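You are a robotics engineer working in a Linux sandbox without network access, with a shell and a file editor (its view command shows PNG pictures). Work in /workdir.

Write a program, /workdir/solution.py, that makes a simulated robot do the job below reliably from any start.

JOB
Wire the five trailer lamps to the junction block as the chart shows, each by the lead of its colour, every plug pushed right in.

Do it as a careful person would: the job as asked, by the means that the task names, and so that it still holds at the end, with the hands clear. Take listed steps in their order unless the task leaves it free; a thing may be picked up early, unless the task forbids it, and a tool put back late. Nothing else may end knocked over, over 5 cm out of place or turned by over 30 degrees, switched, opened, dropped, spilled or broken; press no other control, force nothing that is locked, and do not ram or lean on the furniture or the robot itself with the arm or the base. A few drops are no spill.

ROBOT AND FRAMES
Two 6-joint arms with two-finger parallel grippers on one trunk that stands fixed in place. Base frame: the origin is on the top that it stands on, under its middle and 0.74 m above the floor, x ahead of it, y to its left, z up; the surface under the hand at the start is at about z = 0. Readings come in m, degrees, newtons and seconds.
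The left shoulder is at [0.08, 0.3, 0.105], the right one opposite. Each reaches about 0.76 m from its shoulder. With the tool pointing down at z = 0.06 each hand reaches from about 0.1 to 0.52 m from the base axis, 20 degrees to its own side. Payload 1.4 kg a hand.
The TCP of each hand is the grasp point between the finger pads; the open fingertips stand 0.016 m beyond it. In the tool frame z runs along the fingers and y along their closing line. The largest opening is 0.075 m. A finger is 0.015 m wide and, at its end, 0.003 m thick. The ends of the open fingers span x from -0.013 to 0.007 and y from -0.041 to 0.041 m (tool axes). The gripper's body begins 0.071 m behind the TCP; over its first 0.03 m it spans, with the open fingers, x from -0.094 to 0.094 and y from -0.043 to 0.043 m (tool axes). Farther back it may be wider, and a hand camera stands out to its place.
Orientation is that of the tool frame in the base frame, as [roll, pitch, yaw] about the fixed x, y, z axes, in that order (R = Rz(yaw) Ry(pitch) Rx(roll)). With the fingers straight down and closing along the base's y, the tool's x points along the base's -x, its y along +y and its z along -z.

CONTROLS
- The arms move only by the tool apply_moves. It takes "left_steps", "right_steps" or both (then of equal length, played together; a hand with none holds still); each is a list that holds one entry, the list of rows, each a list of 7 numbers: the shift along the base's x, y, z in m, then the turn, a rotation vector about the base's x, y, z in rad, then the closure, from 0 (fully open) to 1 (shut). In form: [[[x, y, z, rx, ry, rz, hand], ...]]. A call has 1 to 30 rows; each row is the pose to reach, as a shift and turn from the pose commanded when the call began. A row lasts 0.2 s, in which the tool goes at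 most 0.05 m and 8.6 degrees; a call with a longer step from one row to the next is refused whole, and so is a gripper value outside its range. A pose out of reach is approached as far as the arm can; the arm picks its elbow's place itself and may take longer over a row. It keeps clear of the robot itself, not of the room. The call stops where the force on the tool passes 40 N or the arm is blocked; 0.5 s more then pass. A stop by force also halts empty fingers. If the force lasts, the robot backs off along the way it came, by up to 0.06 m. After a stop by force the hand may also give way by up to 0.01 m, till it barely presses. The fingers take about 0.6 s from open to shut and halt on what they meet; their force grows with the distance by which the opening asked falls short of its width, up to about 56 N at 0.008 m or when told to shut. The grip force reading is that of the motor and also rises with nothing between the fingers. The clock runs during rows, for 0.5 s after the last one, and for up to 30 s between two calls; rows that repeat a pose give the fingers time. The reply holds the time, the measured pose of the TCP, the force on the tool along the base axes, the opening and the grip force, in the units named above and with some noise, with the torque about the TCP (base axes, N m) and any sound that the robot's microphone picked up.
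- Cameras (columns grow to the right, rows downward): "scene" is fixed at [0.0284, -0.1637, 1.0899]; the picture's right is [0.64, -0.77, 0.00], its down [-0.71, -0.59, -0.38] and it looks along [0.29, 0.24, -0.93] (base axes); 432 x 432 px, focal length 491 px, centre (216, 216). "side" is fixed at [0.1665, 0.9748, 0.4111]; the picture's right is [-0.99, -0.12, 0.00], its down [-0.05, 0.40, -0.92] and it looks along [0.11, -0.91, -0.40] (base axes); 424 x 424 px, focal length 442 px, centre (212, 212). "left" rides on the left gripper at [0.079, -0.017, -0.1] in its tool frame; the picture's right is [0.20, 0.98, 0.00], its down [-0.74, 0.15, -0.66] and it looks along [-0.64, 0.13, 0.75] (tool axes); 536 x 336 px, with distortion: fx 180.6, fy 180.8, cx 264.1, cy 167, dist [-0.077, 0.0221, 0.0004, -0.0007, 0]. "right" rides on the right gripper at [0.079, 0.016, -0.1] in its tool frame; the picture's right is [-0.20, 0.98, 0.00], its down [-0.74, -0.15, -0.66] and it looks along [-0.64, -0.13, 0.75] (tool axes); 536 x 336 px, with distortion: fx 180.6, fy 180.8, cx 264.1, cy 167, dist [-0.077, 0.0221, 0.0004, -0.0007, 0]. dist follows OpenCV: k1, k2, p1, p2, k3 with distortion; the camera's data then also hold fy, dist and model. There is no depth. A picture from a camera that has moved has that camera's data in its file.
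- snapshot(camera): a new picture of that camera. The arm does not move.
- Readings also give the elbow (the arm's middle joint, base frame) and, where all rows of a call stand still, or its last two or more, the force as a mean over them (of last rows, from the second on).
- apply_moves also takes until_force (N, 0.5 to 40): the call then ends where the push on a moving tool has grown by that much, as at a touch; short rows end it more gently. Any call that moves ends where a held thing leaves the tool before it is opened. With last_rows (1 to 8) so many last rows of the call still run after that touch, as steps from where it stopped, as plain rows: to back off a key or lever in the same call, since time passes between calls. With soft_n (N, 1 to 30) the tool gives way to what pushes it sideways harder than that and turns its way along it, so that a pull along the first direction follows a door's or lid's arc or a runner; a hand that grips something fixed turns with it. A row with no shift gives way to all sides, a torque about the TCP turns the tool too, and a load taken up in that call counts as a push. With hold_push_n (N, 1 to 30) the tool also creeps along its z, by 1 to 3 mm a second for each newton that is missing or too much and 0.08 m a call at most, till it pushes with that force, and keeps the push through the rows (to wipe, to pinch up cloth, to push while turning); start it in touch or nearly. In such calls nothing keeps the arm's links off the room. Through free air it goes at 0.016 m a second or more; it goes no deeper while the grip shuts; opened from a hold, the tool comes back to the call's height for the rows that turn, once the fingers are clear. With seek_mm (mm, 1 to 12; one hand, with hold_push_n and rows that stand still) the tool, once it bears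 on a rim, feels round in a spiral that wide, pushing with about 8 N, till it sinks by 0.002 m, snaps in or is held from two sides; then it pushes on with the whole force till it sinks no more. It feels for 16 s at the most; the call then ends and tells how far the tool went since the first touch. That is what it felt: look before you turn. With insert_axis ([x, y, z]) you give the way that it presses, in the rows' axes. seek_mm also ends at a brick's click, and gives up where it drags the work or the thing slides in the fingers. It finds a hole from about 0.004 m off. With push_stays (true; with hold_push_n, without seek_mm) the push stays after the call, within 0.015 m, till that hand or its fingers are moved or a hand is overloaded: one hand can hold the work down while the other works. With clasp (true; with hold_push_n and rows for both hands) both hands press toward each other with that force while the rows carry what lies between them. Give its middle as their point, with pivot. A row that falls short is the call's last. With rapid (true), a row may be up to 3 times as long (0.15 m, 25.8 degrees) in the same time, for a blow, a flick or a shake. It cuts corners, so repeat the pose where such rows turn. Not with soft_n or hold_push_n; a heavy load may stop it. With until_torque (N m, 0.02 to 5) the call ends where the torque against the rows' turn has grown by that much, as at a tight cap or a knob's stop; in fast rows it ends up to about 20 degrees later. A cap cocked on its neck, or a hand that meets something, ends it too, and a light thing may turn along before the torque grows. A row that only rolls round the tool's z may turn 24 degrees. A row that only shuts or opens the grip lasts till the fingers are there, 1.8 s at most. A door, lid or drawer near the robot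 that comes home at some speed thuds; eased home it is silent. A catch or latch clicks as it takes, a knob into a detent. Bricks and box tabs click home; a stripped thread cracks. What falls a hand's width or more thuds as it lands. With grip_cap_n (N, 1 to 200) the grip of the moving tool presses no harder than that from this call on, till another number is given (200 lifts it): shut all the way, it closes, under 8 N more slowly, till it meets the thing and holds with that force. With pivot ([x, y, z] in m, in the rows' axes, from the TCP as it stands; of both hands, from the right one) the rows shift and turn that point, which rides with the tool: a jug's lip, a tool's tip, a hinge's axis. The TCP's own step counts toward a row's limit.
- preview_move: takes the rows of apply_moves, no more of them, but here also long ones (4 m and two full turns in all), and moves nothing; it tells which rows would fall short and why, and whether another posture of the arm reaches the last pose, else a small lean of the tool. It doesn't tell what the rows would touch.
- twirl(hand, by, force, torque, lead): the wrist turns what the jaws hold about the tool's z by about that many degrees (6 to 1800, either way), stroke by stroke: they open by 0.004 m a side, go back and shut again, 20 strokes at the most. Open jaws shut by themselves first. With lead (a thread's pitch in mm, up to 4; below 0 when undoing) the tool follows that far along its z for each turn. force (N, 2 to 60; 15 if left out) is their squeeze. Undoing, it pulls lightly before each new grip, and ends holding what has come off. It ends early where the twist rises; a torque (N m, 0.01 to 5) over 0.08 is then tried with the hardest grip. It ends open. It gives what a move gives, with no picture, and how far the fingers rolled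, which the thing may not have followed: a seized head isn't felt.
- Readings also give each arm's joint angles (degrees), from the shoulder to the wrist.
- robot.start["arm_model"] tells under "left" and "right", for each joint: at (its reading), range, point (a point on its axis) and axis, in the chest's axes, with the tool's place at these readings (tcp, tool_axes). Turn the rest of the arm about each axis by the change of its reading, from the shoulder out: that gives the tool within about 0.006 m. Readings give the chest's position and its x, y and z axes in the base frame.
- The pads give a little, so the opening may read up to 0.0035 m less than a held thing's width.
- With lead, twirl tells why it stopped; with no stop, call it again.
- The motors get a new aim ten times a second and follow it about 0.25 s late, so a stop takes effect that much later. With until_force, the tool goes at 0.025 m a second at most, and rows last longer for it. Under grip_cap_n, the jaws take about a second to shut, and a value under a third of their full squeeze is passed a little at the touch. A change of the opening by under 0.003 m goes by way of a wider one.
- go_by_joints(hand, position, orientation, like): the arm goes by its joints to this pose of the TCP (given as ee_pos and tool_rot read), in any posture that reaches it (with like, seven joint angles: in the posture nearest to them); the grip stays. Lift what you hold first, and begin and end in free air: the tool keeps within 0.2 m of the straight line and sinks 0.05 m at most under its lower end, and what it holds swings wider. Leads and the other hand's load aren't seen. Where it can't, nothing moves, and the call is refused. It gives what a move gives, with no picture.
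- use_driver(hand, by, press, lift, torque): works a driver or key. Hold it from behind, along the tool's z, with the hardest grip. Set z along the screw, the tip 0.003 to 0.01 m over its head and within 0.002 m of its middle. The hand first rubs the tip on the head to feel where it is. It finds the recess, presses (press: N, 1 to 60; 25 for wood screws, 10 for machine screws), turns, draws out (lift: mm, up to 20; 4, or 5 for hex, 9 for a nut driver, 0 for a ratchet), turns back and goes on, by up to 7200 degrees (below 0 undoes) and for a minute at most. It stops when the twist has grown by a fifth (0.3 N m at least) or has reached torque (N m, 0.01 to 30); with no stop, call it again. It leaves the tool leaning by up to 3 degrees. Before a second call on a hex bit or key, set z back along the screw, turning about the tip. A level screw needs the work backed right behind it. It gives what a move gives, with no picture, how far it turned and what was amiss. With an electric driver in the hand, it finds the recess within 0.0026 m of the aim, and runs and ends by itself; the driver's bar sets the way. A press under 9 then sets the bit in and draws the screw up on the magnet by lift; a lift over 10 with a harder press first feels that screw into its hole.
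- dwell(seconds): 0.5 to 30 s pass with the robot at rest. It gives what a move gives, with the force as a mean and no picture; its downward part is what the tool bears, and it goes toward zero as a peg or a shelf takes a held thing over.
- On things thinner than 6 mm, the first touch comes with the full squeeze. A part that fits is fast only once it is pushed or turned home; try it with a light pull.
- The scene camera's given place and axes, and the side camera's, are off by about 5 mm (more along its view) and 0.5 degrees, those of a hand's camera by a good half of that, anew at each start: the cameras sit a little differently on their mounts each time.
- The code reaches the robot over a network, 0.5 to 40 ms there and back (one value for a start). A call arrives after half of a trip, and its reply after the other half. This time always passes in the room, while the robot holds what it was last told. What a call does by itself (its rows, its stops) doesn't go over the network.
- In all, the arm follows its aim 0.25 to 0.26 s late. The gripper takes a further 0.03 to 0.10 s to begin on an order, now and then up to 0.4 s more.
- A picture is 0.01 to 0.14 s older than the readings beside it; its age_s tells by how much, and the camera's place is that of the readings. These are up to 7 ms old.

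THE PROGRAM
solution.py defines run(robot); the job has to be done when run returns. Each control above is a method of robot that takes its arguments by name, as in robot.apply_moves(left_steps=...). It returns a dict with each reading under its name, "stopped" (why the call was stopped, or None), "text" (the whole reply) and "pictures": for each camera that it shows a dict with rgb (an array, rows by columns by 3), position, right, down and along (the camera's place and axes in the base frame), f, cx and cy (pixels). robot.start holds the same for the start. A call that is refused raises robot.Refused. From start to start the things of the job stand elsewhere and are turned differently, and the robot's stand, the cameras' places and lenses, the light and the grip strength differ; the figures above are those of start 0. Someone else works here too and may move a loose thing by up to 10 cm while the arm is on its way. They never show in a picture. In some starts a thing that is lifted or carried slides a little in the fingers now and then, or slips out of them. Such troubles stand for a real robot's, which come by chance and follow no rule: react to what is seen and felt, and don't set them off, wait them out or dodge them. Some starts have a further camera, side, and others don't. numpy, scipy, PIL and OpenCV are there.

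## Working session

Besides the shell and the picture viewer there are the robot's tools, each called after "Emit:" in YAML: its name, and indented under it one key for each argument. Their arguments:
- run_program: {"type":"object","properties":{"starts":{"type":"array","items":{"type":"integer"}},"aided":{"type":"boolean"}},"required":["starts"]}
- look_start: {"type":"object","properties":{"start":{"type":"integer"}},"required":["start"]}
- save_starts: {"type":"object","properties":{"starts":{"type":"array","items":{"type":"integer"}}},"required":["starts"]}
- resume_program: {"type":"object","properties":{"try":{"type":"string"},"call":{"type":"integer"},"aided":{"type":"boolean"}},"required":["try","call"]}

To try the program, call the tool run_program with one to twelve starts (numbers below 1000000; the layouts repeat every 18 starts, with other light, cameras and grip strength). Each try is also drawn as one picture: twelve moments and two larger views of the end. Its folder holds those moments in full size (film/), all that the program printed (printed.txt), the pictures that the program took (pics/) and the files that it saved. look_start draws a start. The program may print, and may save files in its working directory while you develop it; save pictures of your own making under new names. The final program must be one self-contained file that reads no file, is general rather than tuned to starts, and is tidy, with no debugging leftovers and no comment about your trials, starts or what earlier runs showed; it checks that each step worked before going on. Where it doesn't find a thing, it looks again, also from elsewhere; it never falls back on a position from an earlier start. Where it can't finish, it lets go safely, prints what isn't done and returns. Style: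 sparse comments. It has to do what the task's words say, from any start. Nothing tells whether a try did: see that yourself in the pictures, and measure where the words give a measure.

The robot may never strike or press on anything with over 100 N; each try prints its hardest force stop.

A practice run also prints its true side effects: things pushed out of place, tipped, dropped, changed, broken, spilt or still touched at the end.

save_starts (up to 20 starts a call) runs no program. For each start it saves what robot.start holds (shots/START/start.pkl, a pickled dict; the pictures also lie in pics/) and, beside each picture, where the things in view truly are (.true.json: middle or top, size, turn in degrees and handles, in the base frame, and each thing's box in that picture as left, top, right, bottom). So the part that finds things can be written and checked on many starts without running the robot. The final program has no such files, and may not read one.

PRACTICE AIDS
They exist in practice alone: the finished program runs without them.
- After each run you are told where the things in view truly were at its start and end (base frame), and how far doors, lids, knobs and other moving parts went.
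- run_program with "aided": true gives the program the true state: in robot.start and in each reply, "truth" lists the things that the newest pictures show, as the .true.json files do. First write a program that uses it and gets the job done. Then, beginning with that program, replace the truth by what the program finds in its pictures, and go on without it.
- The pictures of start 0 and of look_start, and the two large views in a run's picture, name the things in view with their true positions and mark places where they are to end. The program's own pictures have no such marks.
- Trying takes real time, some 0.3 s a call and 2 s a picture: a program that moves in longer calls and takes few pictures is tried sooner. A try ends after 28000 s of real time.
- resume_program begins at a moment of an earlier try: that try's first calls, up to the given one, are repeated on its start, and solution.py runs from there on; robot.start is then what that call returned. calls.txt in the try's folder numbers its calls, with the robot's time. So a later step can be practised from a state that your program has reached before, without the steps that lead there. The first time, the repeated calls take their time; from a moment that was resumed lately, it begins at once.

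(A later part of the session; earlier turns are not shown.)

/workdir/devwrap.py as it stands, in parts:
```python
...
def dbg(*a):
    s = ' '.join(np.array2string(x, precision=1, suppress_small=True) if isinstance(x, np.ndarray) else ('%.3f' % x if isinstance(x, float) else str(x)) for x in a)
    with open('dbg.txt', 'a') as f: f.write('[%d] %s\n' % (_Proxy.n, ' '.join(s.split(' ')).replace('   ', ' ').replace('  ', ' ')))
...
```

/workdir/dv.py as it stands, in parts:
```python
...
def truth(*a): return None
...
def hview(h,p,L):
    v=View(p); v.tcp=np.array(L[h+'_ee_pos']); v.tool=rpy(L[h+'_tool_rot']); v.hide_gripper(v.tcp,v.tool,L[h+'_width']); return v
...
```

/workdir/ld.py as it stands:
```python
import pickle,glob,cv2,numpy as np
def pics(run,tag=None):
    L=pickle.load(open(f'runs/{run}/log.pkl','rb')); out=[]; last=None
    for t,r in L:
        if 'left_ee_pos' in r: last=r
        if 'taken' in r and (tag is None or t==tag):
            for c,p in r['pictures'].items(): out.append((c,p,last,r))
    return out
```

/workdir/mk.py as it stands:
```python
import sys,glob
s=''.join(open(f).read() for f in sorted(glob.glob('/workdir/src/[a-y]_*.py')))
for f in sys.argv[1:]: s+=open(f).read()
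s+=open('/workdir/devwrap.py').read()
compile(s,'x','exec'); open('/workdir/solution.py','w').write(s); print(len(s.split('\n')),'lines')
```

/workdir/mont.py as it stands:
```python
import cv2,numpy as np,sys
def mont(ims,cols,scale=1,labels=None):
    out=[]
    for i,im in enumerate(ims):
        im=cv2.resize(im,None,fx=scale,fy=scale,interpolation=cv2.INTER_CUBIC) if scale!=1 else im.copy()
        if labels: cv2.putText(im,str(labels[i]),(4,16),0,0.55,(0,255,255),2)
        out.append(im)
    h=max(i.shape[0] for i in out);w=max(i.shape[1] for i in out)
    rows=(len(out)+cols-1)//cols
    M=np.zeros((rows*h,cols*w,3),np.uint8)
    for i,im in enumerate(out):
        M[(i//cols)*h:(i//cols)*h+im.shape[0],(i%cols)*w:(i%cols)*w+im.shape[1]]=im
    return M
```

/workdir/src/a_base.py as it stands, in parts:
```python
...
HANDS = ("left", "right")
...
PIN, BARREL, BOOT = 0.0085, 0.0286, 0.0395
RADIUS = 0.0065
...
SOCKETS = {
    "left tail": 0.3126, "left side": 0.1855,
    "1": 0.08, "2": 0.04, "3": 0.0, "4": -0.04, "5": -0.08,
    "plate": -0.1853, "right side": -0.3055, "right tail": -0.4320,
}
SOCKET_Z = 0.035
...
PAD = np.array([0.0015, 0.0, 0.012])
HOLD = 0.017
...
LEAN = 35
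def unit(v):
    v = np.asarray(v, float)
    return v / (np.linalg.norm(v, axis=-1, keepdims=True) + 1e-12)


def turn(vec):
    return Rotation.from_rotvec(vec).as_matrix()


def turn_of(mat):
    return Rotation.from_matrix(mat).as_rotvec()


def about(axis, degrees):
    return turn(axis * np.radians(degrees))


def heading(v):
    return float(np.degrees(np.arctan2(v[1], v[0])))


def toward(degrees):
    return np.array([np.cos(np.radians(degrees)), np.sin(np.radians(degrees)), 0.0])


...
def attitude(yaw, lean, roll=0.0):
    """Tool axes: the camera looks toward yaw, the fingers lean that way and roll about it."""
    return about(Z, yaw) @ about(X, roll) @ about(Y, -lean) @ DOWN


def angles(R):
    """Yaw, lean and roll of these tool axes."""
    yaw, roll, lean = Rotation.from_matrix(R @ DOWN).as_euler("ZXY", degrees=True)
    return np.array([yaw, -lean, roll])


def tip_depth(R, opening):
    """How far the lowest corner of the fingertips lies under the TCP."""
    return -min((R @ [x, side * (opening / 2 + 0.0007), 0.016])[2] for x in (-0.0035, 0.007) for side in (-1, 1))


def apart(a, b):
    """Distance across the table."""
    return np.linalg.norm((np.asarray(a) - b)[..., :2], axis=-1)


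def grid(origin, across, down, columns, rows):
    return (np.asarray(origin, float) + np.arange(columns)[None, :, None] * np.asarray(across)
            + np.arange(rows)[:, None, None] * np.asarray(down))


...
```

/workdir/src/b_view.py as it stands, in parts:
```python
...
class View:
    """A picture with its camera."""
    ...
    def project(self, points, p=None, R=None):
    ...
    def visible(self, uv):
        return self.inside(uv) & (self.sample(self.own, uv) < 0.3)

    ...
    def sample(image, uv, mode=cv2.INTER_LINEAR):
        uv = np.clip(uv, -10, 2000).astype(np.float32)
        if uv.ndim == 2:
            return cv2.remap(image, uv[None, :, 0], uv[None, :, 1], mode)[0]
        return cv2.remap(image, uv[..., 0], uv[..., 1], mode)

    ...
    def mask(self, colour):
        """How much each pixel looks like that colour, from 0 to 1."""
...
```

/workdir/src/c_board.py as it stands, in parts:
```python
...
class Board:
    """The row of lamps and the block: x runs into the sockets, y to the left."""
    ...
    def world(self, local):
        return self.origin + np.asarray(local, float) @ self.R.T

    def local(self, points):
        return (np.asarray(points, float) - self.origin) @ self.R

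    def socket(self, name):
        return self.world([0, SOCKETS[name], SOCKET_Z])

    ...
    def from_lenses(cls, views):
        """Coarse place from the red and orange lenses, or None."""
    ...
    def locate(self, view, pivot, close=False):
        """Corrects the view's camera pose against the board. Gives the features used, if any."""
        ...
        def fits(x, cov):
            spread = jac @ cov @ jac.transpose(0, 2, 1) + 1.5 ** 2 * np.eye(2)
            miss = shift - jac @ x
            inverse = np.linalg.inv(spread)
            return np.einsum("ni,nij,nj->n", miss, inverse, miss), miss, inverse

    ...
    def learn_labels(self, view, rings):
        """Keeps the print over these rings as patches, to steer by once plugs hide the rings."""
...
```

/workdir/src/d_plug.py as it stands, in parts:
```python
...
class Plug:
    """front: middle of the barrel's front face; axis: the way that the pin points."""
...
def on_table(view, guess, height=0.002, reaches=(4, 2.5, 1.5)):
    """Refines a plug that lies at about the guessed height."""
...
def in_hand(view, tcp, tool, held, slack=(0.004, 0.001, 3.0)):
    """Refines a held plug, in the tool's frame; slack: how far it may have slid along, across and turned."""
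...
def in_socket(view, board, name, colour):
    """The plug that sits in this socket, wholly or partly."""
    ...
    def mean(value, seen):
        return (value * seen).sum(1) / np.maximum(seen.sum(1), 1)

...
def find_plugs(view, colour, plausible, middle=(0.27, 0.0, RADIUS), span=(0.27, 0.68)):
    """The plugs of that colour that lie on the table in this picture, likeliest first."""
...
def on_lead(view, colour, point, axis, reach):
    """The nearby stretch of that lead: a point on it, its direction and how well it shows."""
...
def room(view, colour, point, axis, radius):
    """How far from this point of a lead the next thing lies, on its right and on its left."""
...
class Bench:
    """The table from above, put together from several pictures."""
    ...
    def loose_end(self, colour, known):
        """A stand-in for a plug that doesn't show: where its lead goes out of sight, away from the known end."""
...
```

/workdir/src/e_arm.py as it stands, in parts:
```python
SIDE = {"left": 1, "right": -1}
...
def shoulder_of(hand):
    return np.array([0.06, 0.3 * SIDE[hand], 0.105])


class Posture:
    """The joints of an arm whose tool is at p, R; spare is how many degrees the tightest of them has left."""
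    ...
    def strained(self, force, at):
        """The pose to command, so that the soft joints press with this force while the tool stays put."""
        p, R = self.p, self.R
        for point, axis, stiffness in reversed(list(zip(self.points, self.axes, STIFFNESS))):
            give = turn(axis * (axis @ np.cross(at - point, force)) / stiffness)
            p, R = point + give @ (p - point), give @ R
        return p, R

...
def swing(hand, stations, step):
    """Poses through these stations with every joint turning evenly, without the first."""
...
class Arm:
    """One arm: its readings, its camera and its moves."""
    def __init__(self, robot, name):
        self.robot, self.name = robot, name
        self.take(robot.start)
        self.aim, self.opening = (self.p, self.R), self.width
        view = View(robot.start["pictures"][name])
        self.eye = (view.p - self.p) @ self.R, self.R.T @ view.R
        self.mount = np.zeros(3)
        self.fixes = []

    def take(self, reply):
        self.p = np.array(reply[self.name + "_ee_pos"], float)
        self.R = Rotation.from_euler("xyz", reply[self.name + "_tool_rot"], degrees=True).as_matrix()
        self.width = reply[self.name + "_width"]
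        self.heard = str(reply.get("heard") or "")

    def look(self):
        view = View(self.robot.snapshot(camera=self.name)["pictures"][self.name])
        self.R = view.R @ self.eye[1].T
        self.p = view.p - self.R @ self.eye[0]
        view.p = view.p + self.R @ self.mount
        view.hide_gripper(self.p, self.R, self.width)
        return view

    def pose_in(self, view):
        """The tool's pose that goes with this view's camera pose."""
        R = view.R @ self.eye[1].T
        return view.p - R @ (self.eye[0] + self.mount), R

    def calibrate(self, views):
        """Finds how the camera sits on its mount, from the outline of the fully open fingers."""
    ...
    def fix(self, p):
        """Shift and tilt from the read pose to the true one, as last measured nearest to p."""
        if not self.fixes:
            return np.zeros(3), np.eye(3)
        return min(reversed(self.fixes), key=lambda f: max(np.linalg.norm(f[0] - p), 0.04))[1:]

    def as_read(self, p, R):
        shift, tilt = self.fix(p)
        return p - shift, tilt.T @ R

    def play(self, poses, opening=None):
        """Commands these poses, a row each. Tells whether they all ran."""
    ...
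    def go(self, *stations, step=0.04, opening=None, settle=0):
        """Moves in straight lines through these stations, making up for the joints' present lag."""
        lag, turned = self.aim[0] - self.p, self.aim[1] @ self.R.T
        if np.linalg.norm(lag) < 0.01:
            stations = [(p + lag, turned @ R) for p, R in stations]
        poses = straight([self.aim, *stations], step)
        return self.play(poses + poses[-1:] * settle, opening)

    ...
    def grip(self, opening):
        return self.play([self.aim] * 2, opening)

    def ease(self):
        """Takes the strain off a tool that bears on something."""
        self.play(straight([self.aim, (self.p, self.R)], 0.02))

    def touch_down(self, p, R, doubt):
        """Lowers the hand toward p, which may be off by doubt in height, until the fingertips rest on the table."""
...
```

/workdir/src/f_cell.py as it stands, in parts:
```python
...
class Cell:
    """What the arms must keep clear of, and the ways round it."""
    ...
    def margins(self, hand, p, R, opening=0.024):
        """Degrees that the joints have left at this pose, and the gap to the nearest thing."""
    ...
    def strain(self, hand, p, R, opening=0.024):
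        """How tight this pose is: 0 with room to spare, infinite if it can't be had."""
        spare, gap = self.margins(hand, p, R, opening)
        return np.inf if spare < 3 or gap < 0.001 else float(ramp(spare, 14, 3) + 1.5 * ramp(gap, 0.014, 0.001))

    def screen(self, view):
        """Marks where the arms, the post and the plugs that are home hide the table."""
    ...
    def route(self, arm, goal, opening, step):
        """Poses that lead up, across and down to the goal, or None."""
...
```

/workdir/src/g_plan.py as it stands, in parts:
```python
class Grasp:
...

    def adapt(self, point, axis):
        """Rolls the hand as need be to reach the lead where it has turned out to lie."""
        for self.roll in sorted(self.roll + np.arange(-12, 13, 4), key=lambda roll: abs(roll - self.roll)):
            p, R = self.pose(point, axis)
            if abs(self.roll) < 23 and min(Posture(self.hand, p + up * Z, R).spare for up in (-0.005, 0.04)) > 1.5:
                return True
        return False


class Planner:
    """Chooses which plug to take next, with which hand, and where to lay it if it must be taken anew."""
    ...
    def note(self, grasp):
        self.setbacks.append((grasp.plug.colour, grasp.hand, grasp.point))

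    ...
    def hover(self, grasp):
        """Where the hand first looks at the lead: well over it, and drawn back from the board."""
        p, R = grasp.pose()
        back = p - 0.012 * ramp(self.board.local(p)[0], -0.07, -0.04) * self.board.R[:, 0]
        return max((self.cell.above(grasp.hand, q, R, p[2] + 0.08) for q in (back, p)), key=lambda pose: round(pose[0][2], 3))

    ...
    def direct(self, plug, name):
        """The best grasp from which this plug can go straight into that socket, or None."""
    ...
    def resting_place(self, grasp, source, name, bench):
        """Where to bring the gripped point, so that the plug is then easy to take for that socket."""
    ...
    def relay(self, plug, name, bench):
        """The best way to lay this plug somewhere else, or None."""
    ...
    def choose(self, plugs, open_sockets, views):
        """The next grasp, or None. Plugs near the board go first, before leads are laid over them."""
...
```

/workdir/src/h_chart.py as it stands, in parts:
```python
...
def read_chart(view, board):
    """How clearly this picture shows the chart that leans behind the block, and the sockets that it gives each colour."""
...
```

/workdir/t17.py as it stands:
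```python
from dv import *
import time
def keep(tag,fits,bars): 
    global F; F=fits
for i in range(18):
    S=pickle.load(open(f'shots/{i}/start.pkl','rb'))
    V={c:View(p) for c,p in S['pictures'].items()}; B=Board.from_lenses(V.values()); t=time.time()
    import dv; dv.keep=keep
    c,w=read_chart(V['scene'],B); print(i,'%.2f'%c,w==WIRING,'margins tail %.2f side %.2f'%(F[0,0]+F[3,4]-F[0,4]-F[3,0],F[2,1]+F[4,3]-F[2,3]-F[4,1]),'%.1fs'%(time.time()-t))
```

View /workdir/v/a.png

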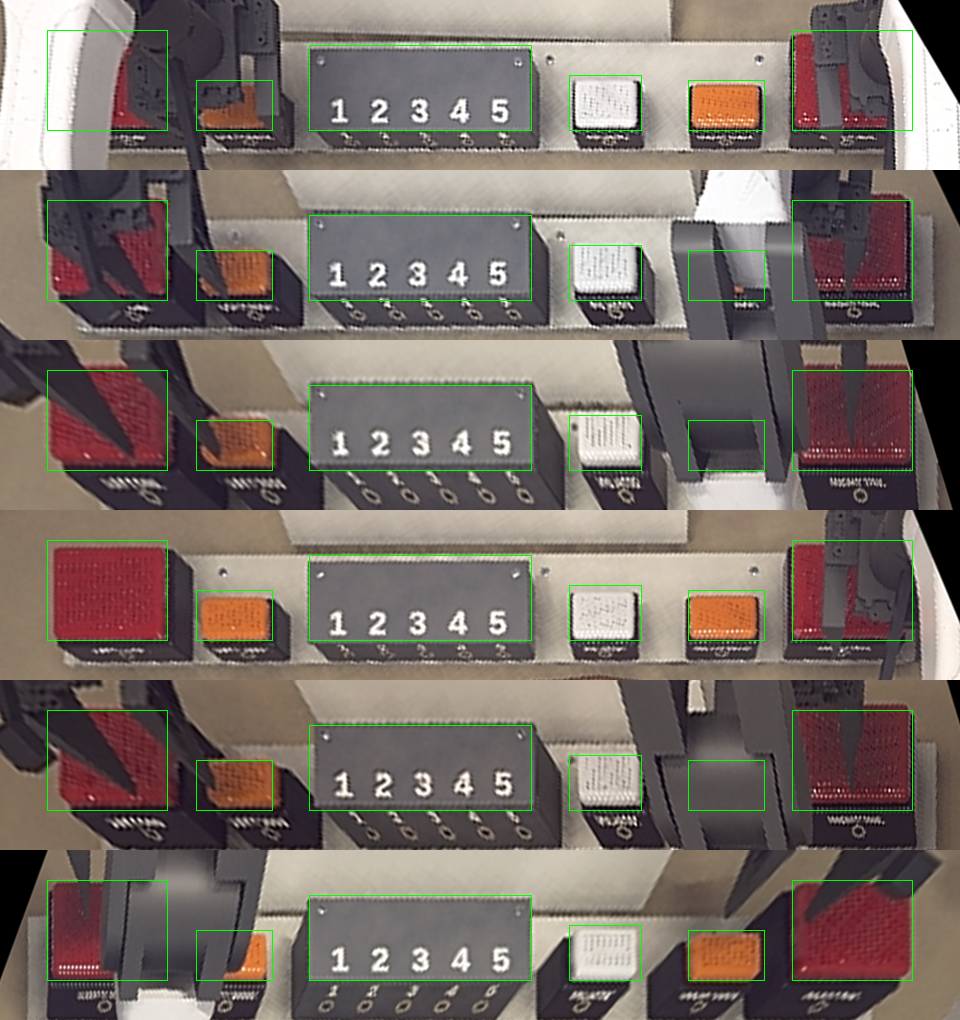

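```bash
cd /workdir; cat > src/j_watch.py <<'EOF'


PARK = {hand: (np.array([0.2, 0.4 * SIDE[hand], 0.15]), attitude(0, 3)) for hand in HANDS}
# Where along the board each hand stops to look at the sockets.
STOPS = {"left": (0.0, 0.14, 0.28), "right": (-0.08, -0.24, -0.39)}


class Site:
    """Both arms and what they have found out: the board, the chart and the loose plugs."""

    def __init__(self, robot):
        self.robot = robot
        self.arms = {hand: Arm(robot, hand) for hand in HANDS}
        self.board = self.cell = None
        self.scene_fix = np.zeros(3), np.eye(3)
        self.wiring, self.plugs, self.views, self.phantoms = {}, [], [], []

    def open_sockets(self):
        return {colour: [name for name in names if name not in self.board.filled] for colour, names in self.wiring.items()}

    def travel(self, arm, goal, opening=None, step=0.045):
        poses = self.cell.route(arm, goal, arm.opening if opening is None else opening, step)
        dbg("travel", arm.name, "NO ROUTE" if poses is None else len(poses))
        return poses is not None and arm.play(poses + poses[-1:], opening)

    def rise(self, arm, back):
        """Goes up from the work, drawing back as far as the joints allow."""
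        for share in (1, 0):
            stations = [(arm.p + share * back + 0.008 * Z, arm.R), (arm.p + 1.5 * share * back + 0.045 * Z, arm.R)]
            if min(Posture(arm.name, *station).spare for station in stations) > 1:
                break
        return arm.go(*stations, step=0.016, settle=1)

    def park(self, arm):
        for _ in range(3):
            if np.linalg.norm(arm.p - PARK[arm.name][0]) < 0.02:
                break
            if not self.travel(arm, PARK[arm.name], 0.03):
                arm.aim = arm.p, arm.R
                self.rise(arm, -0.012 * self.board.R[:, 0])
                if arm.p[2] > 0.11 and not self.travel(arm, PARK[arm.name], 0.03):
                    arm.play(swing(arm.name, [arm.aim, PARK[arm.name]], 0.025), 0.03)
        if np.linalg.norm(arm.aim[0] - arm.p) > 0.005:
            dbg("RESYNC", (arm.aim[0] - arm.p) * 1e3)
            arm.aim = arm.p, arm.R

    def fixed_views(self):
        views = []
        for name in self.robot.start["pictures"]:
            if name not in HANDS:
                view = View(self.robot.snapshot(camera=name)["pictures"][name])
                if name == "scene":
                    view.p, view.R = self.scene_fix[0] + self.scene_fix[1] @ view.p, self.scene_fix[1] @ view.R
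                views.append(view)
        return views

    def sight(self, arm, close=False):
        """A picture with its camera set right against the board, and the features that did it."""
        view = arm.look()
        shift, tilt = arm.fix(arm.p)
        view.p, view.R = arm.p + shift + tilt @ (view.p - arm.p), tilt @ view.R
        features = self.board.locate(view, arm.p + shift, close)
        if features:
            p, R = arm.pose_in(view)
            arm.fixes.append((arm.p, p - arm.p, R @ arm.R.T))
        dbg("sight", close, [k if isinstance(k, str) else "_" + k[0] for k in features], arm.fix(arm.p)[0] * 1e3, np.degrees(turn_of(arm.fix(arm.p)[1])))
        return view, features

    def tour(self):
        """Pictures of the sockets from all along the board, each with its features."""
        sights = []
        for hand, arm in self.arms.items():
            for y in STOPS[hand]:
                for back, height in ((0.07, 0.1), (0.055, 0.115), (0.09, 0.09)):
                    pose = arm.as_read(self.board.world([-back, y, height]), attitude(self.board.yaw, LEAN))
                    if self.travel(arm, pose, 0.05):
                        view, features = self.sight(arm)
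                        rings = [name for name in features if name in SOCKETS]
                        if len(rings) >= 3:
                            self.board.learn_labels(view, rings)
                        if len(features) >= 2:
                            sights.append((view, features))
                            break
            self.park(arm)
        return sights

    def recentre(self):
        """Moves the board, and the camera that found it, to where the arms reckon it to be."""
        read, shifts, _ = (np.array(column) for column in zip(*(fix for arm in self.arms.values() for fix in arm.fixes)))
        a, b = (points - points.mean(0) for points in (read + shifts, read))
        twist = np.degrees(np.arctan2(np.cross(a, b)[:, 2].sum(), (a * b)[:, :2].sum() + 0.05))
        R = about(Z, twist)
        shift = (read.mean(0) - R @ (read + shifts).mean(0)) * [1, 1, 0]
        dbg("recentre", (shift + R @ self.board.origin - self.board.origin) * 1e3, twist)
        self.board.origin, self.board.yaw = shift + R @ self.board.origin, self.board.yaw + twist
        self.scene_fix = shift, R
        for arm in self.arms.values():
            arm.fixes = [(p, shift + R @ (p + off) - p, R @ tilt) for p, off, tilt in arm.fixes]

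    def survey(self):
        """Finds the board and reads the chart. Tells whether both were made out."""
        views = [View(picture) for picture in self.robot.start["pictures"].values()]
        for hand, arm in self.arms.items():
            arm.play(swing(hand, [arm.aim, PARK[hand]], 0.045) + [PARK[hand]], 0.075)
            views.append(arm.look())
            arm.calibrate([View(self.robot.start["pictures"][hand]), views[-1]])
        fixed = self.fixed_views()
        self.board = Board.from_lenses(fixed[:1]) or Board.from_lenses(fixed + views)
        if self.board is None:
            return False
        dbg("board", self.board.origin * 1e3, self.board.yaw)
        self.cell = Cell(self.board, self.arms)
        sights = self.tour()
        if not sights:
            return False
        best = 0.1
        for view in fixed[:1] + [view for view, _ in sights] + views:
            clear, wiring = read_chart(view, self.board)
            if clear > best:
                best, self.wiring = clear, wiring
            if best > 0.33:
                break
        dbg("wiring", best, self.wiring == WIRING)
        self.recentre()
        return bool(self.wiring)

    def glance(self, arms):
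        views = self.fixed_views()
        for arm in arms:
            views.append(arm.look())
            self.board.locate(views[-1], arm.p)
        return [self.cell.screen(view) for view in views]

    def overview(self):
        self.views = self.glance(self.arms.values())
        self.gather(self.views)

    def scan(self):
        """Swings each arm over its part of the table, to look there and to clear the fixed cameras' view."""
        views = []
        for hand, arm in self.arms.items():
            for bearing, reach in ((50, 0.2), (-15, 0.2), (-55, 0.19), (-65, 0.3)):
                yaw = bearing * SIDE[hand]
                if self.travel(arm, (shoulder_of(hand) * [1, 1, 0] + reach * toward(yaw) + 0.14 * Z, attitude(yaw, -5)), 0.05):
                    views += self.glance([arm])
            self.park(arm)
        self.views += views
        self.gather(views)

    def gather(self, views):
        """Keeps the likeliest loose plugs of each colour; near pictures count for more, old finds for less."""
        def doubt(plug):
            refuted = sum(colour == plug.colour and apart(point, plug.at(HOLD)) < 0.02 for colour, point in self.phantoms)
            return 100 * np.linalg.norm(plug.middle - plug.view.p) / plug.view.K[0, 0] - plug.score + 0.3 * refuted

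        plugs = []
        for colour, names in self.open_sockets().items():
            if names:
                found = [plug for view in views for plug in find_plugs(view, colour, self.cell.on_bench)]
                found = sorted(found + [plug for plug in self.plugs if plug.colour == colour], key=doubt)
                best = [p for n, p in enumerate(found) if all(apart(p.middle, q.middle) > 0.04 for q in found[:n])]
                plugs += [p for p in best if p.score > 0.3 and doubt(p) < 0.15][:len(names)]
        dbg("plugs", " ".join("%s(%.0f,%.0f|%.0f|%.2f)" % (p.colour[:2], *(p.at(0.0155)[:2] * 1e3), heading(p.axis), p.score) for p in plugs))
        keep("plugs", plugs=[(p.colour, p.front, p.axis, p.score) for p in plugs], origin=self.board.origin, yaw=self.board.yaw, filled=dict(self.board.filled))
        for plug in plugs:
            plug.score *= 0.8
        self.plugs = plugs

    def stand_ins(self):
        """For each lead whose plug doesn't show, the end of what does."""
        bench, ends = Bench(self.views, self.board), []
        for colour, names in self.open_sockets().items():
            known = [plug.at(BOOT) for plug in self.plugs if plug.colour == colour]
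            if len(known) < len(names):
                known += [self.board.world([-0.07, SOCKETS[name], 0]) for name in self.wiring[colour] if name not in names]
                ends.append(bench.loose_end(colour, known[0] if known else None))
        return [end for end in ends if end]

    def gap(self, views, name, colour):
        """How far that plug stands out of the socket: infinite if it isn't there, None if these pictures don't tell."""
        barrel = self.board.world(grid([-0.008, SOCKETS[name] - 0.003, SOCKET_Z + 0.002], -0.004 * X, 0.003 * Y, 5, 3)).reshape(-1, 3)
        gaps = []
        for view in sorted(views, key=lambda view: np.linalg.norm(view.p - barrel[0])):
            uv = view.project(barrel)
            if view.visible(uv).mean() > 0.7 and np.linalg.norm(view.p - barrel[0]) < 0.27:
                plug = in_socket(view, self.board, name, colour)
                fill = view.sample(view.mask(colour), uv)[view.visible(uv)].mean()
                dbg("gap", name, colour, "dist", np.linalg.norm(view.p - barrel[0]), "fill", float(fill), "score", plug.score, self.board.local(plug.front)[0] * -1e3, "true", truth(colour, plug.middle))
                if fill < 0.12:
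                    gaps.append(np.inf)
                elif plug.score > 0.5:
                    gaps.append(-self.board.local(plug.front)[0])
        return min(gaps[:2]) if gaps else None
EOF
cat > src/k_job.py <<'EOF'


WIRING = {"yellow": ["1", "left tail"], "white": ["2", "plate"], "brown": ["3", "left side"], "green": ["4", "right tail"], "blue": ["5", "right side"]}
# Offsets (left, up) tried in turn when the pin doesn't find its socket.
SEARCH = ((0, 0), (0, 0.003), (0, -0.003), (0.003, 0), (-0.003, 0))
SEATED = 0.0022


class Job(Site):
    """Takes the plugs one by one and pushes them home."""

    def __init__(self, robot):
        super().__init__(robot)
        self.planner = None

    def refind(self, view, grasp, point, axis, reach):
        """The gripping point and direction as this close view shows them, and the plug; or None."""
        colour = grasp.plug.colour
        if not grasp.on_plug:
            point, axis, shown = on_lead(view, colour, point, axis, min(reach, 0.025))
            dbg("on lead", point * 1e3, heading(axis), float(shown))
            return (point, axis, None) if shown > 0.4 else None
        found = [plug for plug in find_plugs(view, colour, lambda spot, _: True, point, (reach, reach)) if plug.score > 0.35]
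        for guess in found:
            if guess.axis @ axis > 0.6:
                plug = on_table(view, guess, 0.01)
                plug.view = view
                keep("plug", front=plug.front, axis=plug.axis, colour=colour)
                dbg("refind", plug.at(0.0155) * 1e3, heading(plug.axis), guess.score, plug.score, "true", truth(colour, plug.middle))
                return plug.at(HOLD), unit(plug.axis * [1, 1, 0]), plug
        self.plugs = [plug for plug in self.plugs if plug is not grasp.plug] + found[:1]
        self.phantoms += [] if found else [(colour, grasp.point)]
        return None

    def approach(self, arm, grasp):
        """Brings the open fingers over the lead, looking twice on the way. Gives the pose to go down to, and the plug."""
        if not self.travel(arm, self.planner.hover(grasp), 0.03):
            return None
        point, axis = grasp.point, grasp.axis
        for reach in (0.05, 0.03):
            view = arm.look()
            found = self.refind(view, grasp, point, axis, reach)
            if found is None:
                dbg("LOST")
                return None
            point, axis, plug = found
            free = room(view, grasp.plug.colour, point, axis, grasp.radius)
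            dbg("room", free * 1e3)
            if grasp.socket and free.min() < RADIUS + 0.0035:
                dbg("CROWDED")
                self.planner.crowded.append((plug.colour, grasp.point))
                return None
            pads = np.clip(free - 0.005, grasp.radius + 0.0015, grasp.radius + (0.005 if grasp.roll else 0.008))
            middle = point + (pads[1] - pads[0]) / 2 * np.cross(Z, axis)
            moved = apart(point, grasp.point) > 0.025 or axis @ grasp.axis < 0.9
            if not grasp.adapt(middle, axis) or moved and self.cell.margins(arm.name, *grasp.pose(middle, axis))[1] < -0.002:
                dbg("UNREACHABLE")
                return None
            p, R = grasp.pose(middle, axis, pads.sum())
            if not arm.go((p + (0.032 if reach > 0.04 else 0.02) * Z, R), step=0.03, opening=pads.sum(), settle=int(reach > 0.04)):
                return None
        return p, R, plug

    @staticmethod
    def between_fingers(arm, plug):
        """The plug once more, now that the fingertips have told how high the table is."""
        view, ray = arm.look(), plug.middle - plug.view.p
        sunk = arm.p[2] - tip_depth(arm.R, arm.width) + RADIUS - plug.middle[2]
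        fit = on_table(view, plug.moved(np.clip(sunk, -0.004, 0.004) * ray / ray[2], np.eye(3)), 0.0012)
        fit.view = view
        keep("plug", front=fit.front, axis=fit.axis, colour=fit.colour)
        dbg("down", sunk * 1e3, "rel", about(Z, -heading(fit.axis)) @ (fit.at(HOLD) - arm.p - arm.R @ PAD) * 1e3, fit.score, "true", truth(fit.colour, fit.middle))
        return fit

    def pick(self, arm, grasp):
        """Takes hold of the lead and lifts it. Gives the plug in the tool's frame, or None."""
        found = self.approach(arm, grasp)
        if found is None:
            return None
        p, R, plug = found
        arm.touch_down(p, R, 0.003 if plug else 0.012)
        if plug:
            plug = self.between_fingers(arm, plug)
            axis = unit(plug.axis * [1, 1, 0])
            miss = (plug.at(HOLD) - arm.p - arm.R @ PAD) @ axis
            if grasp.socket and abs(miss) > 0.0025:
                p = arm.p + np.clip(miss, -0.012, 0.012) * axis
                arm.shift(0.005 * Z)
                arm.touch_down(p, R, 0.001)
                plug = self.between_fingers(arm, plug)
        sink = (arm.opening / 2 - grasp.radius) * abs(np.sin(np.radians(grasp.roll)))
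        arm.play([(arm.aim[0] - (sink + 0.001) * Z, arm.aim[1])] * 3, 0.0)
        self.plugs = [other for other in self.plugs if other.colour != grasp.plug.colour]
        if not grasp.fits(arm.width):
            dbg("BAD WIDTH", arm.width * 1e3)
            return self.let_go(arm)
        held = grasp.plug
        if plug:
            held, level = plug.moved(-arm.R.T @ arm.p, arm.R.T), arm.R.T @ np.cross(Z, axis)
            held = Plug(plug.colour, held.front - level * held.front[1] / level[1], held.axis - level * held.axis[1] / level[1])
        self.rise(arm, -0.012 * grasp.axis)
        if not grasp.fits(arm.width):
            dbg("SLIPPED", arm.width * 1e3)
            return self.let_go(arm)
        return held

    def let_go(self, arm):
        arm.grip(max(arm.width + 0.011, 0.016))
        self.rise(arm, -0.007 * toward(angles(arm.R)[0]))

    def lay_down(self, arm, grasp):
        """Brings the lead to its resting place, or back to where it lay, and sets it down."""
        for point, axis in ([grasp.rest] if grasp.rest else []) + [(grasp.point, grasp.axis)]:
            p, R = grasp.pose(point, axis, arm.width)
            trail = 0.0 if grasp.on_plug or self.cell.strain(arm.name, p + 0.045 * axis + 0.025 * Z, R) == np.inf else 0.045
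            if arm.width > 0.001 and self.travel(arm, (p + trail * axis + 0.028 * Z, R), step=0.03):
                arm.touch_down(p, R, 0.012)
                break
        self.let_go(arm)

    def press(self, arm, held, home):
        """Slides the pin in and pushes along it. Tells whether it snapped home."""
        arm.heard, reached = "", 0
        ran = arm.go(home, step=0.003)
        dbg("touch: short", (home[0] - arm.p) @ self.board.R[:, 0] * 1e3, "off", (arm.p - home[0]) * 1e3, arm.heard)
        posture = Posture(arm.name, *arm.aim)
        axis, at = posture.R @ held.axis, posture.p + posture.R @ held.front
        for force in (10 if "snap" in arm.heard else 19, 24):
            if not ran or reached and "snap" in arm.heard:
                break
            poses = [posture.strained(f * axis, at) for f in np.linspace(reached, force, 6)[1:]]
            ran, reached = arm.play(poses + poses[-1:]), force
            dbg("push", force, "short", (home[0] - arm.p) @ axis * 1e3, "off", (arm.p - home[0]) * 1e3, np.degrees(turn_of(arm.R @ home[1].T)), arm.heard)
        if ran:
            arm.play([posture.strained(f * axis, at) for f in np.linspace(reached, 0, 6)[1:]])
        dbg("relaxed: short", (home[0] - arm.p) @ axis * 1e3, "off", (arm.p - home[0]) * 1e3)
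        arm.ease()
        return "snap" in arm.heard

    def before(self, name, held, roll, gap, left=0.0, up=0.0):
        """The tool's pose with the held plug in line with that socket, its barrel this far out."""
        R = attitude(self.board.yaw, LEAN, roll)
        R = turn(np.cross(R @ held.axis, self.board.R[:, 0])) @ R
        return self.board.world([-gap, SOCKETS[name] + left, SOCKET_Z + up]) - R @ held.front, R

    def insert(self, arm, grasp, held):
        """Carries the held plug to its socket and pushes it home. Tells whether it snapped."""
        board, name = self.board, grasp.socket
        reference = in_hand(arm.look(), arm.p, arm.R, held)
        keep("ref", front=held.front, axis=held.axis, colour=held.colour)
        dbg("held", attitude(0, LEAN) @ (held.front - PAD) * 1e3, attitude(0, LEAN) @ held.axis * 57.3, "ref", attitude(0, LEAN) @ (reference.front - held.front) * 1e3, reference.score, "true", truth(held.colour, arm.p))
        inward = np.sign(0.3 * SIDE[arm.name] - board.socket(name)[1])
        for aside, up in ((0.0 if name.isdigit() else 0.036, 0.012), (0.024, 0.035), (-0.024, 0.035)):
            pose = arm.as_read(*self.before(name, held, grasp.entry, 0.04, aside * inward, up))
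            if grasp.fits(arm.width) and self.travel(arm, pose, step=0.03) and self.sight(arm)[1]:
                keep("aside", front=held.front, axis=held.axis, colour=held.colour)
                break
        else:
            return False
        for left, up in SEARCH:
            for _ in range(3):
                arm.go(arm.as_read(*self.before(name, held, grasp.entry, PIN + 0.009, left, up)), step=0.012, settle=1)
                if not grasp.fits(arm.width):
                    return False
                view, _ = self.sight(arm, close=True)
                now = in_hand(view, *arm.pose_in(view), held)
                miss = board.local(held.moved(*arm.pose_in(view)).at(-PIN)) - [0, SOCKETS[name] + left, SOCKET_Z + up]
                keep("held", front=held.front, axis=held.axis, colour=held.colour, p=view.p, R=view.R, tool=arm.pose_in(view), name=name)
                dbg("aim", miss * 1e3, "now", attitude(0, LEAN) @ (now.front - reference.front) * 1e3, now.score, "true", truth(held.colour, arm.p))
                if np.linalg.norm(miss[1:]) < 0.0012:
                    break
            if self.press(arm, held, arm.as_read(*self.before(name, held, grasp.entry, 0.0, left, up))):
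                return True
            arm.shift(-0.012 * board.R[:, 0], step=0.006)
        return False

    def reseat(self, name, colour):
        """Takes a plug that stands out of its socket by the barrel again, and pushes it home."""
        hand = min(HANDS, key=lambda hand: self.planner.entries[hand, name])
        arm, roll, axis = self.arms[hand], self.planner.entries[hand, name][1], attitude(0, LEAN)[0]
        held = Plug(colour, PAD + (HOLD + 0.002) * axis, axis)
        if self.travel(arm, arm.as_read(*self.before(name, held, roll, 0.012, 0.0, 0.045)), 0.026) and self.sight(arm)[1]:
            arm.go(arm.as_read(*self.before(name, held, roll, 0.006, 0.0, 0.022)), step=0.012, settle=1)
            gap = self.gap([self.sight(arm, close=True)[0]], name, colour)
            dbg("RESEAT", name, gap)
            if gap is not None and SEATED / 2 < gap < 0.012:
                arm.go(arm.as_read(*self.before(name, held, roll, gap)), step=0.008, settle=1)
                arm.grip(0.0)
                self.press(arm, held, arm.as_read(*self.before(name, held, roll, 0.0)))
                self.let_go(arm)
        self.park(arm)

    def carry_out(self, grasp):
        arm, colour, name = self.arms[grasp.hand], grasp.plug.colour, grasp.socket
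        dbg("GRASP", colour, grasp.hand, "behind", grasp.behind, grasp.point * 1e3, heading(grasp.axis), "flip", grasp.flip, "lean", grasp.lean, "roll", grasp.roll, "->", grasp.socket or (grasp.rest[0] * 1e3, heading(grasp.rest[1])), "entry", grasp.entry, "cost", float(grasp.cost))
        held = self.pick(arm, grasp)
        self.planner.note(grasp)
        if held and not name:
            self.lay_down(arm, grasp)
        elif held:
            snapped = self.insert(arm, grasp, held)
            if not snapped and grasp.fits(arm.width):
                dbg("NOT IN")
                self.planner.misses.append((arm.name, name))
                found = self.planner.resting_place(grasp, grasp.plug.at(0.2), name, Bench(self.views, self.board))
                grasp.rest = found and found[:2]
                self.lay_down(arm, grasp)
            else:
                self.let_go(arm)
                view, features = self.sight(arm, close=True)
                keep("seat", colour=colour, p=view.p, R=view.R, name=name)
                gap = self.gap([view] if features else [], name, colour)
                dbg("HOME" if snapped else "DROPPED", name, colour, gap, "true", truth(colour, arm.p))
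                if gap != np.inf and (snapped or gap is not None):
                    self.board.filled[name] = colour
                    self.planner.setbacks, self.phantoms = [], []
        self.park(arm)

    def review(self):
        """Looks at every socket, notes which hold their plugs and pushes home what stands out. Tells whether all was well."""
        views, well = [view for view, _ in self.tour()], True
        for colour, names in self.wiring.items():
            for name in names:
                gap = self.gap(views, name, colour)
                dbg("REVIEW", name, gap)
                if gap == np.inf:
                    self.board.filled.pop(name, None)
                elif gap is not None:
                    self.board.filled[name] = colour
                    if gap > SEATED:
                        self.reseat(name, colour)
                        well = False
        return well and len(self.board.filled) == len(SOCKETS)

    def next_grasp(self):
        self.overview()
        grasp = self.planner.choose(self.plugs, self.open_sockets(), self.views)
        if grasp is None or len(self.planner.setbacks) % 5 == 4:
            dbg("SCAN")
            self.scan()
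            grasp = self.planner.choose(self.plugs + self.stand_ins(), self.open_sockets(), self.views)
        return grasp

    def work(self):
        """Does the job. Gives what is left undone."""
        if not self.survey():
            return "the board or the chart could not be made out, so nothing is wired"
        self.planner, reviews = Planner(self.cell), 0
        for _ in range(45):
            grasp = len(self.board.filled) < len(SOCKETS) and self.next_grasp()
            if grasp:
                self.carry_out(grasp)
                continue
            reviews += 1
            if self.review():
                return None
            if reviews == 4:
                break
        missing = [f"{colour} to {name}" for colour, names in self.open_sockets().items() for name in names]
        return ", ".join(missing) or "a plug may not be right in"


def run(robot):
    job = Job(robot)
    left = job.work()
    keep("board", origin=job.board.origin, yaw=job.board.yaw, labels=job.board.labels)
    print(f"Not done: {left}." if left else "All ten plugs are in.")
EOF
python3 - <<'EOF'
import re
s=open('/workdir/src/e_arm.py').read()
s=s.replace('''        self.robot, self.name = robot, name
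        self.take(robot.start)''','''        self.robot, self.name, self.heard = robot, name, ""
        self.take(robot.start)''').replace('self.heard = str(reply.get("heard") or "")','self.heard += str(reply.get("heard") or "")')
s=s.replace("if np.linalg.norm(lag) < 0.01:","if np.linalg.norm(lag) < 0.014:")
open('/workdir/src/e_arm.py','w').write(s)
s=open('/workdir/src/g_plan.py').read()
s=s.replace('''    def adapt(self''','''    def fits(self, width):
        """Whether fingers shut to this width hold the one thing that they should."""
        return 0.0108 < width < 0.0136 if self.on_plug else 0.001 < width < 0.006

    def adapt(self''')
open('/workdir/src/g_plan.py','w').write(s)
EOF
grep -n "heard" runs/006_start0/dbg.txt | head -3; grep -c snap runs/006_start0/dbg.txt; grep snap runs/006_start0/dbg.txt | head -3; grep "w[0-9]" runs/006_start4/dbg.txt | awk '{for(i=1;i<=NF;i++) if($i ~ /^w[0-9]/) print $i}' | sort | uniq -c | sort -k2 | head -40 | tr '\n' ' '
```

```text
10
[54]  mv l 6 [ 67.5 -15.5 49.7] [ -6.6 -18.8 6.1] -> t88.2 [404. 73.6 40.6] F [-23.4 1.2 5.9] w12.1 snap
[82]  mv l 6 [ 76.2 -14.8 57.7] [ -5.7 -21.3 4.4] -> t130.0 [409. 152.9 42.2] F [-18.2 -3.4 4.2] w11.9 snap
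[215]  mv l 6 [65.3 2.8 43.3] [ -5. -15.2 10.5] -> t296.6 [ 394.4 -146.5 40. ] F [-0.4 -0.7 0.9] w11.9 stopped in row 6 (left hand): the force on the tool passed its limit at 40 snap
      1 w0.2       1 w0.3       3 w11.8      24 w11.9      31 w12.0      17 w12.1       9 w12.2       6 w12.3      23 w12.4      30 w12.5       7 w13.0       1 w13.1       3 w15.2       1 w15.9       3 w16.0       2 w16.1       2 w19.6       5 w2.9       4 w21.2       2 w22.9       5 w23.0      13 w23.1       2 w23.2       4 w23.3       2 w23.8       3 w28.9       3 w29.0       4 w29.1       5 w29.2      10 w29.3       6 w29.5      13 w29.6       1 w29.7       3 w29.8       5 w29.9      10 w30.0       6 w30.1       9 w30.3       2 w30.4       4 w75.0 
```

```bash
cd /workdir; cat > t9.py <<'EOF'
from dv import *
import dv
import time,sys
class Fake:
    def __init__(s,i): s.start=pickle.load(open(f'shots/{i}/start.pkl','rb'))
dv.dbg=lambda *a:None
for i in map(int,sys.argv[1:]):
    r=Fake(i); J=Job(r); t=time.time()
    J.board=Board.from_lenses([View(p) for p in r.start['pictures'].values()]); J.cell=Cell(J.board,J.arms); P=J.planner=Planner(J.cell); J.wiring=WIRING
    J.views=[J.cell.screen(View(p) if c not in HANDS else hview(c,p,r.start)) for c,p in r.start['pictures'].items()]
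    for h,a in J.arms.items():
        a.p,a.R=a.aim=PARK[h]; a.opening=0.03
    J.gather(J.views); bench=Bench(J.views,J.board); out=[]
    for h,a in J.arms.items():
        out.append(''.join(str(int(J.cell.route(a,(J.board.world([-.07,y,.1]),attitude(0,LEAN)),0.05,0.045) is not None)) for y in STOPS[h]))
        out.append(''.join(str(int(J.cell.route(a,(shoulder_of(h)*[1,1,0]+re*toward(b*SIDE[h])+0.14*Z,attitude(b*SIDE[h],-5)),0.05,0.045) is not None)) for b,re in ((50, 0.2), (-15, 0.2), (-55, 0.19), (-65, 0.3))))
    print(i,'tour/scan',out,'entry',' '.join('%.1f'%min(P.entries[h,n][0] for h in HANDS) for n in SOCKETS),len(J.plugs),'plugs')
    for p in J.plugs+J.stand_ins():
        names=sorted(WIRING[p.colour],key=lambda n:-SOCKETS[n]); n=names[0 if p.axis[1]>0 else 1]; t=time.time()
        g=(p.view and P.direct(p,n)) or P.relay(p,n,bench)
        if g is None: print('   ',p.colour,n,p.middle[:2],'NONE',bool(p.view)); continue
        a=J.arms[g.hand]; q,R=g.pose(); rt=J.cell.route(a,P.hover(g),0.03,0.045); a.p,a.R=a.aim=q+0.045*Z,R
        ax=attitude(0,LEAN)[0]; held=Plug(p.colour,PAD+HOLD*ax,ax)
        if g.socket: goal=J.before(n,held,g.entry,0.04,0 if n.isdigit() else 0.036*np.sign(0.3*SIDE[g.hand]-J.board.socket(n)[1]),0.012)
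        else: goal=g.pose(*g.rest); goal=goal[0]+0.028*Z,goal[1]
        rt2=J.cell.route(a,goal,0,0.03); a.p,a.R=a.aim=goal; rt3=J.cell.route(a,PARK[g.hand],0.03,0.045); a.p,a.R=a.aim=PARK[g.hand]
        if not(rt and rt2 and rt3) or not g.socket: print('   ',p.colour,n,p.middle[:2],'' if p.view else 'STANDIN',g.hand[0],'b %.3f'%g.behind,g.flip,g.lean,g.roll,'c%.1f'%g.cost,g.rest and (g.rest[0][:2],round(heading(g.rest[1]))),'rt',rt and len(rt),rt2 and len(rt2),rt3 and len(rt3),'%.0fs'%(time.time()-t))
EOF
(timeout 560 python3 t9.py 0 1 2 3 4 5 6 7 8 > v/o1.txt 2>&1 & timeout 560 python3 t9.py 9 10 11 12 13 14 15 16 17 > v/o2.txt 2>&1; wait); cat v/o1.txt v/o2.txt
```

```text
0 tour/scan ['111', '1111', '111', '1111'] entry 0.0 0.0 0.0 0.0 0.0 0.0 0.0 0.0 0.0 0.0 10 plugs
    yellow 1 [ 0.37 -0.28]  r b 0.017 0 5 0 c2.7 (array([ 0.2 , -0.28]), -100) rt 16 12 18 1s
1 tour/scan ['111', '1111', '111', '1111'] entry 0.0 0.0 0.0 0.0 0.0 0.0 0.0 0.0 0.0 0.0 10 plugs
    white 2 [ 0.42 -0.03]  r b 0.105 180 10 -14 c6.1 (array([0.2 , 0.14]), -38) rt 17 14 24 0s
    green right tail [ 0.27 -0.18]  r b 0.017 0 5 0 c1.2 (array([ 0.3 , -0.36]), -60) rt 14 13 12 1s
2 tour/scan ['111', '1111', '111', '1111'] entry 0.0 0.0 0.0 0.0 0.0 0.0 0.0 0.0 0.0 0.0 10 plugs
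    yellow left tail [0.32 0.24]  l b 0.017 0 5 0 c2.3 (array([0.22, 0.36]), 80) rt 15 11 15 1s
    green right tail [ 0.15 -0.32]  r b 0.017 0 10 -14 c2.2 (array([ 0.24, -0.28]), -40) rt 12 9 10 0s
3 tour/scan ['111', '1111', '111', '1111'] entry 0.0 0.0 0.0 0.0 0.0 0.0 0.0 0.0 0.0 0.0 10 plugs
    green right tail [ 0.4  -0.25]  r b 0.017 180 10 -14 c3.2 (array([ 0.3 , -0.32]), -80) rt 14 10 18 0s
4 tour/scan ['111', '1111', '111', '1111'] entry 0.0 0.0 0.0 0.0 0.0 0.0 0.0 0.0 0.0 0.0 10 plugs
    yellow left tail [0.37 0.25]  l b 0.225 180 10 14 c8.1 (array([0.16, 0.02]), 48) rt 16 13 22 3s
5 tour/scan ['111', '1111', '111', '1111'] entry 0.0 0.0 0.0 0.0 0.0 0.0 0.0 0.0 0.0 0.0 10 plugs
    yellow left tail [0.25 0.19]  l b 0.017 180 5 0 c1.6 (array([0.32, 0.44]), 100) rt 13 15 15 0s
    white plate [ 0.19 -0.3 ]  r b 0.017 0 5 0 c1.2 (array([ 0.26, -0.28]), -60) rt 15 10 12 0s
6 tour/scan ['111', '1111', '111', '1111'] entry 0.0 0.0 0.0 0.0 0.0 0.0 0.0 0.0 0.0 0.0 10 plugs
    brown 3 [ 0.41 -0.41]  r b 0.017 180 10 -14 c3.9 (array([ 0.32, -0.42]), -100) rt 14 9 15 1s
    green 4 [ 0.21 -0.44]  r b 0.017 180 5 0 c1.9 (array([ 0.24, -0.42]), -100) rt 14 28 15 1s
7 tour/scan ['111', '1111', '111', '1111'] entry 0.0 0.0 0.0 0.0 0.0 0.0 0.0 0.0 0.0 0.0 10 plugs
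    green 4 [0.12 0.37]  l b 0.017 0 10 14 c3.0 (array([0.16, 0.24]), 80) rt 18 10 14 1s
    green right tail [ 0.24 -0.21]  r b 0.017 0 5 0 c1.2 (array([ 0.24, -0.3 ]), -60) rt 13 9 12 1s
8 tour/scan ['111', '1111', '111', '1111'] entry 0.1 0.0 0.0 0.0 0.0 0.0 0.0 0.0 0.1 0.0 10 plugs
    white 2 [0.11 0.4 ]  r b 0.284 0 5 0 c6.8 (array([ 0.2 , -0.28]), 97) rt 22 25 17 1s
    white plate [ 0.11 -0.2 ]  l b 0.144 0 5 0 c5.0 (array([0.2 , 0.14]), -105) rt 19 14 18 1s
9 tour/scan ['111', '1111', '111', '1111'] entry 0.0 0.0 0.0 0.0 0.0 0.0 0.0 0.0 0.0 0.0 10 plugs
    yellow 1 [ 0.34 -0.28]  r b 0.017 0 5 0 c1.9 (array([ 0.26, -0.24]), -80) rt 16 8 15 0s
    yellow left tail [0.26 0.32]  l b 0.017 0 5 0 c1.8 (array([0.18, 0.38]), 100) rt 19 9 17 0s
    green right tail [ 0.36 -0.17]  r b 0.017 180 5 0 c1.6 (array([ 0.26, -0.32]), -80) rt 15 13 17 1s
10 tour/scan ['111', '1111', '111', '1111'] entry 0.0 0.0 0.0 0.0 0.0 0.0 0.0 0.0 0.0 0.0 10 plugs
    yellow 1 [ 0.35 -0.26]  r b 0.017 0 5 0 c1.8 (array([ 0.26, -0.24]), -80) rt 15 9 15 0s
    green right tail [ 0.16 -0.23]  r b 0.017 180 5 0 c1.2 (array([ 0.26, -0.26]), -60) rt 14 11 20 0s
11 tour/scan ['111', '1111', '111', '1111'] entry 0.0 0.0 0.0 0.0 0.0 0.0 0.0 0.0 0.0 0.0 10 plugs
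    green right tail [ 0.17 -0.31]  r b 0.017 0 5 0 c1.3 (array([ 0.3 , -0.38]), -60) rt 16 11 12 1s
    blue right side [ 0.36 -0.29]  r b 0.017 0 5 0 c1.1 (array([ 0.32, -0.38]), -80) rt 16 9 15 0s
12 tour/scan ['111', '1111', '111', '1111'] entry 0.0 0.0 0.0 0.0 0.0 0.0 0.0 0.0 0.0 0.0 10 plugs
    green 4 [0.31 0.28]  l b 0.017 180 5 0 c1.4 (array([0.26, 0.22]), 80) rt 13 9 17 0s
13 tour/scan ['111', '1111', '111', '1111'] entry 0.0 0.0 0.0 0.0 0.0 0.0 0.0 0.0 0.0 0.0 10 plugs
    yellow 1 [ 0.45 -0.14]  l b 0.225 0 20 0 c5.7 (array([0.22, 0.28]), -61) rt 14 17 12 0s
    brown left side [0.37 0.25]  l b 0.017 0 5 0 c1.7 (array([0.24, 0.34]), 80) rt 16 11 15 0s
    green 4 [0.42 0.15]  r b 0.385 0 5 0 c4.7 (array([ 0.18, -0.38]), 66) rt 13 16 13 0s
14 tour/scan ['111', '1111', '111', '1111'] entry 0.0 0.0 0.0 0.0 0.0 0.0 0.0 0.0 0.0 0.0 10 plugs
    yellow 1 [ 0.4  -0.29]  r b 0.124 180 10 -14 c7.1 (array([0.2 , 0.04]), -59) rt 15 16 21 1s
15 tour/scan ['111', '1111', '111', '1111'] entry 0.0 0.0 0.0 0.0 0.0 0.0 0.0 0.0 0.0 0.0 10 plugs
    yellow left tail [0.38 0.23]  l b 0.017 180 20 0 c1.7 (array([0.32, 0.3 ]), 80) rt 16 9 18 1s
    green right tail [ 0.25 -0.16]  r b 0.017 180 5 0 c1.3 (array([ 0.32, -0.14]), -40) rt 17 11 23 1s
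    green 4 [0.1  0.41]  r b 0.245 0 20 0 c4.3 (array([ 0.2 , -0.08]), 102) rt 24 15 18 3s
16 tour/scan ['111', '1111', '111', '1111'] entry 0.0 0.0 0.0 0.0 0.0 0.0 0.0 0.0 0.0 0.0 9 plugs
    yellow left tail [0.26 0.18]  l b 0.017 180 5 0 c1.8 (array([0.2 , 0.34]), 80) rt 15 13 17 1s
    yellow 1 [ 0.28 -0.39]  r b 0.017 0 5 0 c2.1 (array([ 0.24, -0.5 ]), -100) rt 19 10 17 1s
    white 2 [0.12 0.35]  r b 0.245 0 5 0 c5.2 (array([0.3, 0. ]), 117) rt 23 13 20 1s
    green right tail [ 0.23 -0.45] STANDIN r b 0.065 0 5 0 c2.6 (array([ 0.24, -0.34]), -93) rt 16 7 17 1s
17 tour/scan ['111', '1111', '111', '1111'] entry 0.0 0.0 0.0 0.0 0.0 0.0 0.0 0.0 0.0 0.0 9 plugs
    yellow left tail [0.33 0.14]  l b 0.017 180 5 0 c1.2 (array([0.32, 0.24]), 60) rt 14 10 20 0s
    green 4 [0.15 0.16] STANDIN l b 0.065 180 5 0 c2.7 (array([0.16, 0.04]), 93) rt 14 8 16 1s
```

```bash
cd /workdir
python3 mk.py; python3 -m pyflakes solution.py 2>/dev/null | head
```

```text
1743 lines
```

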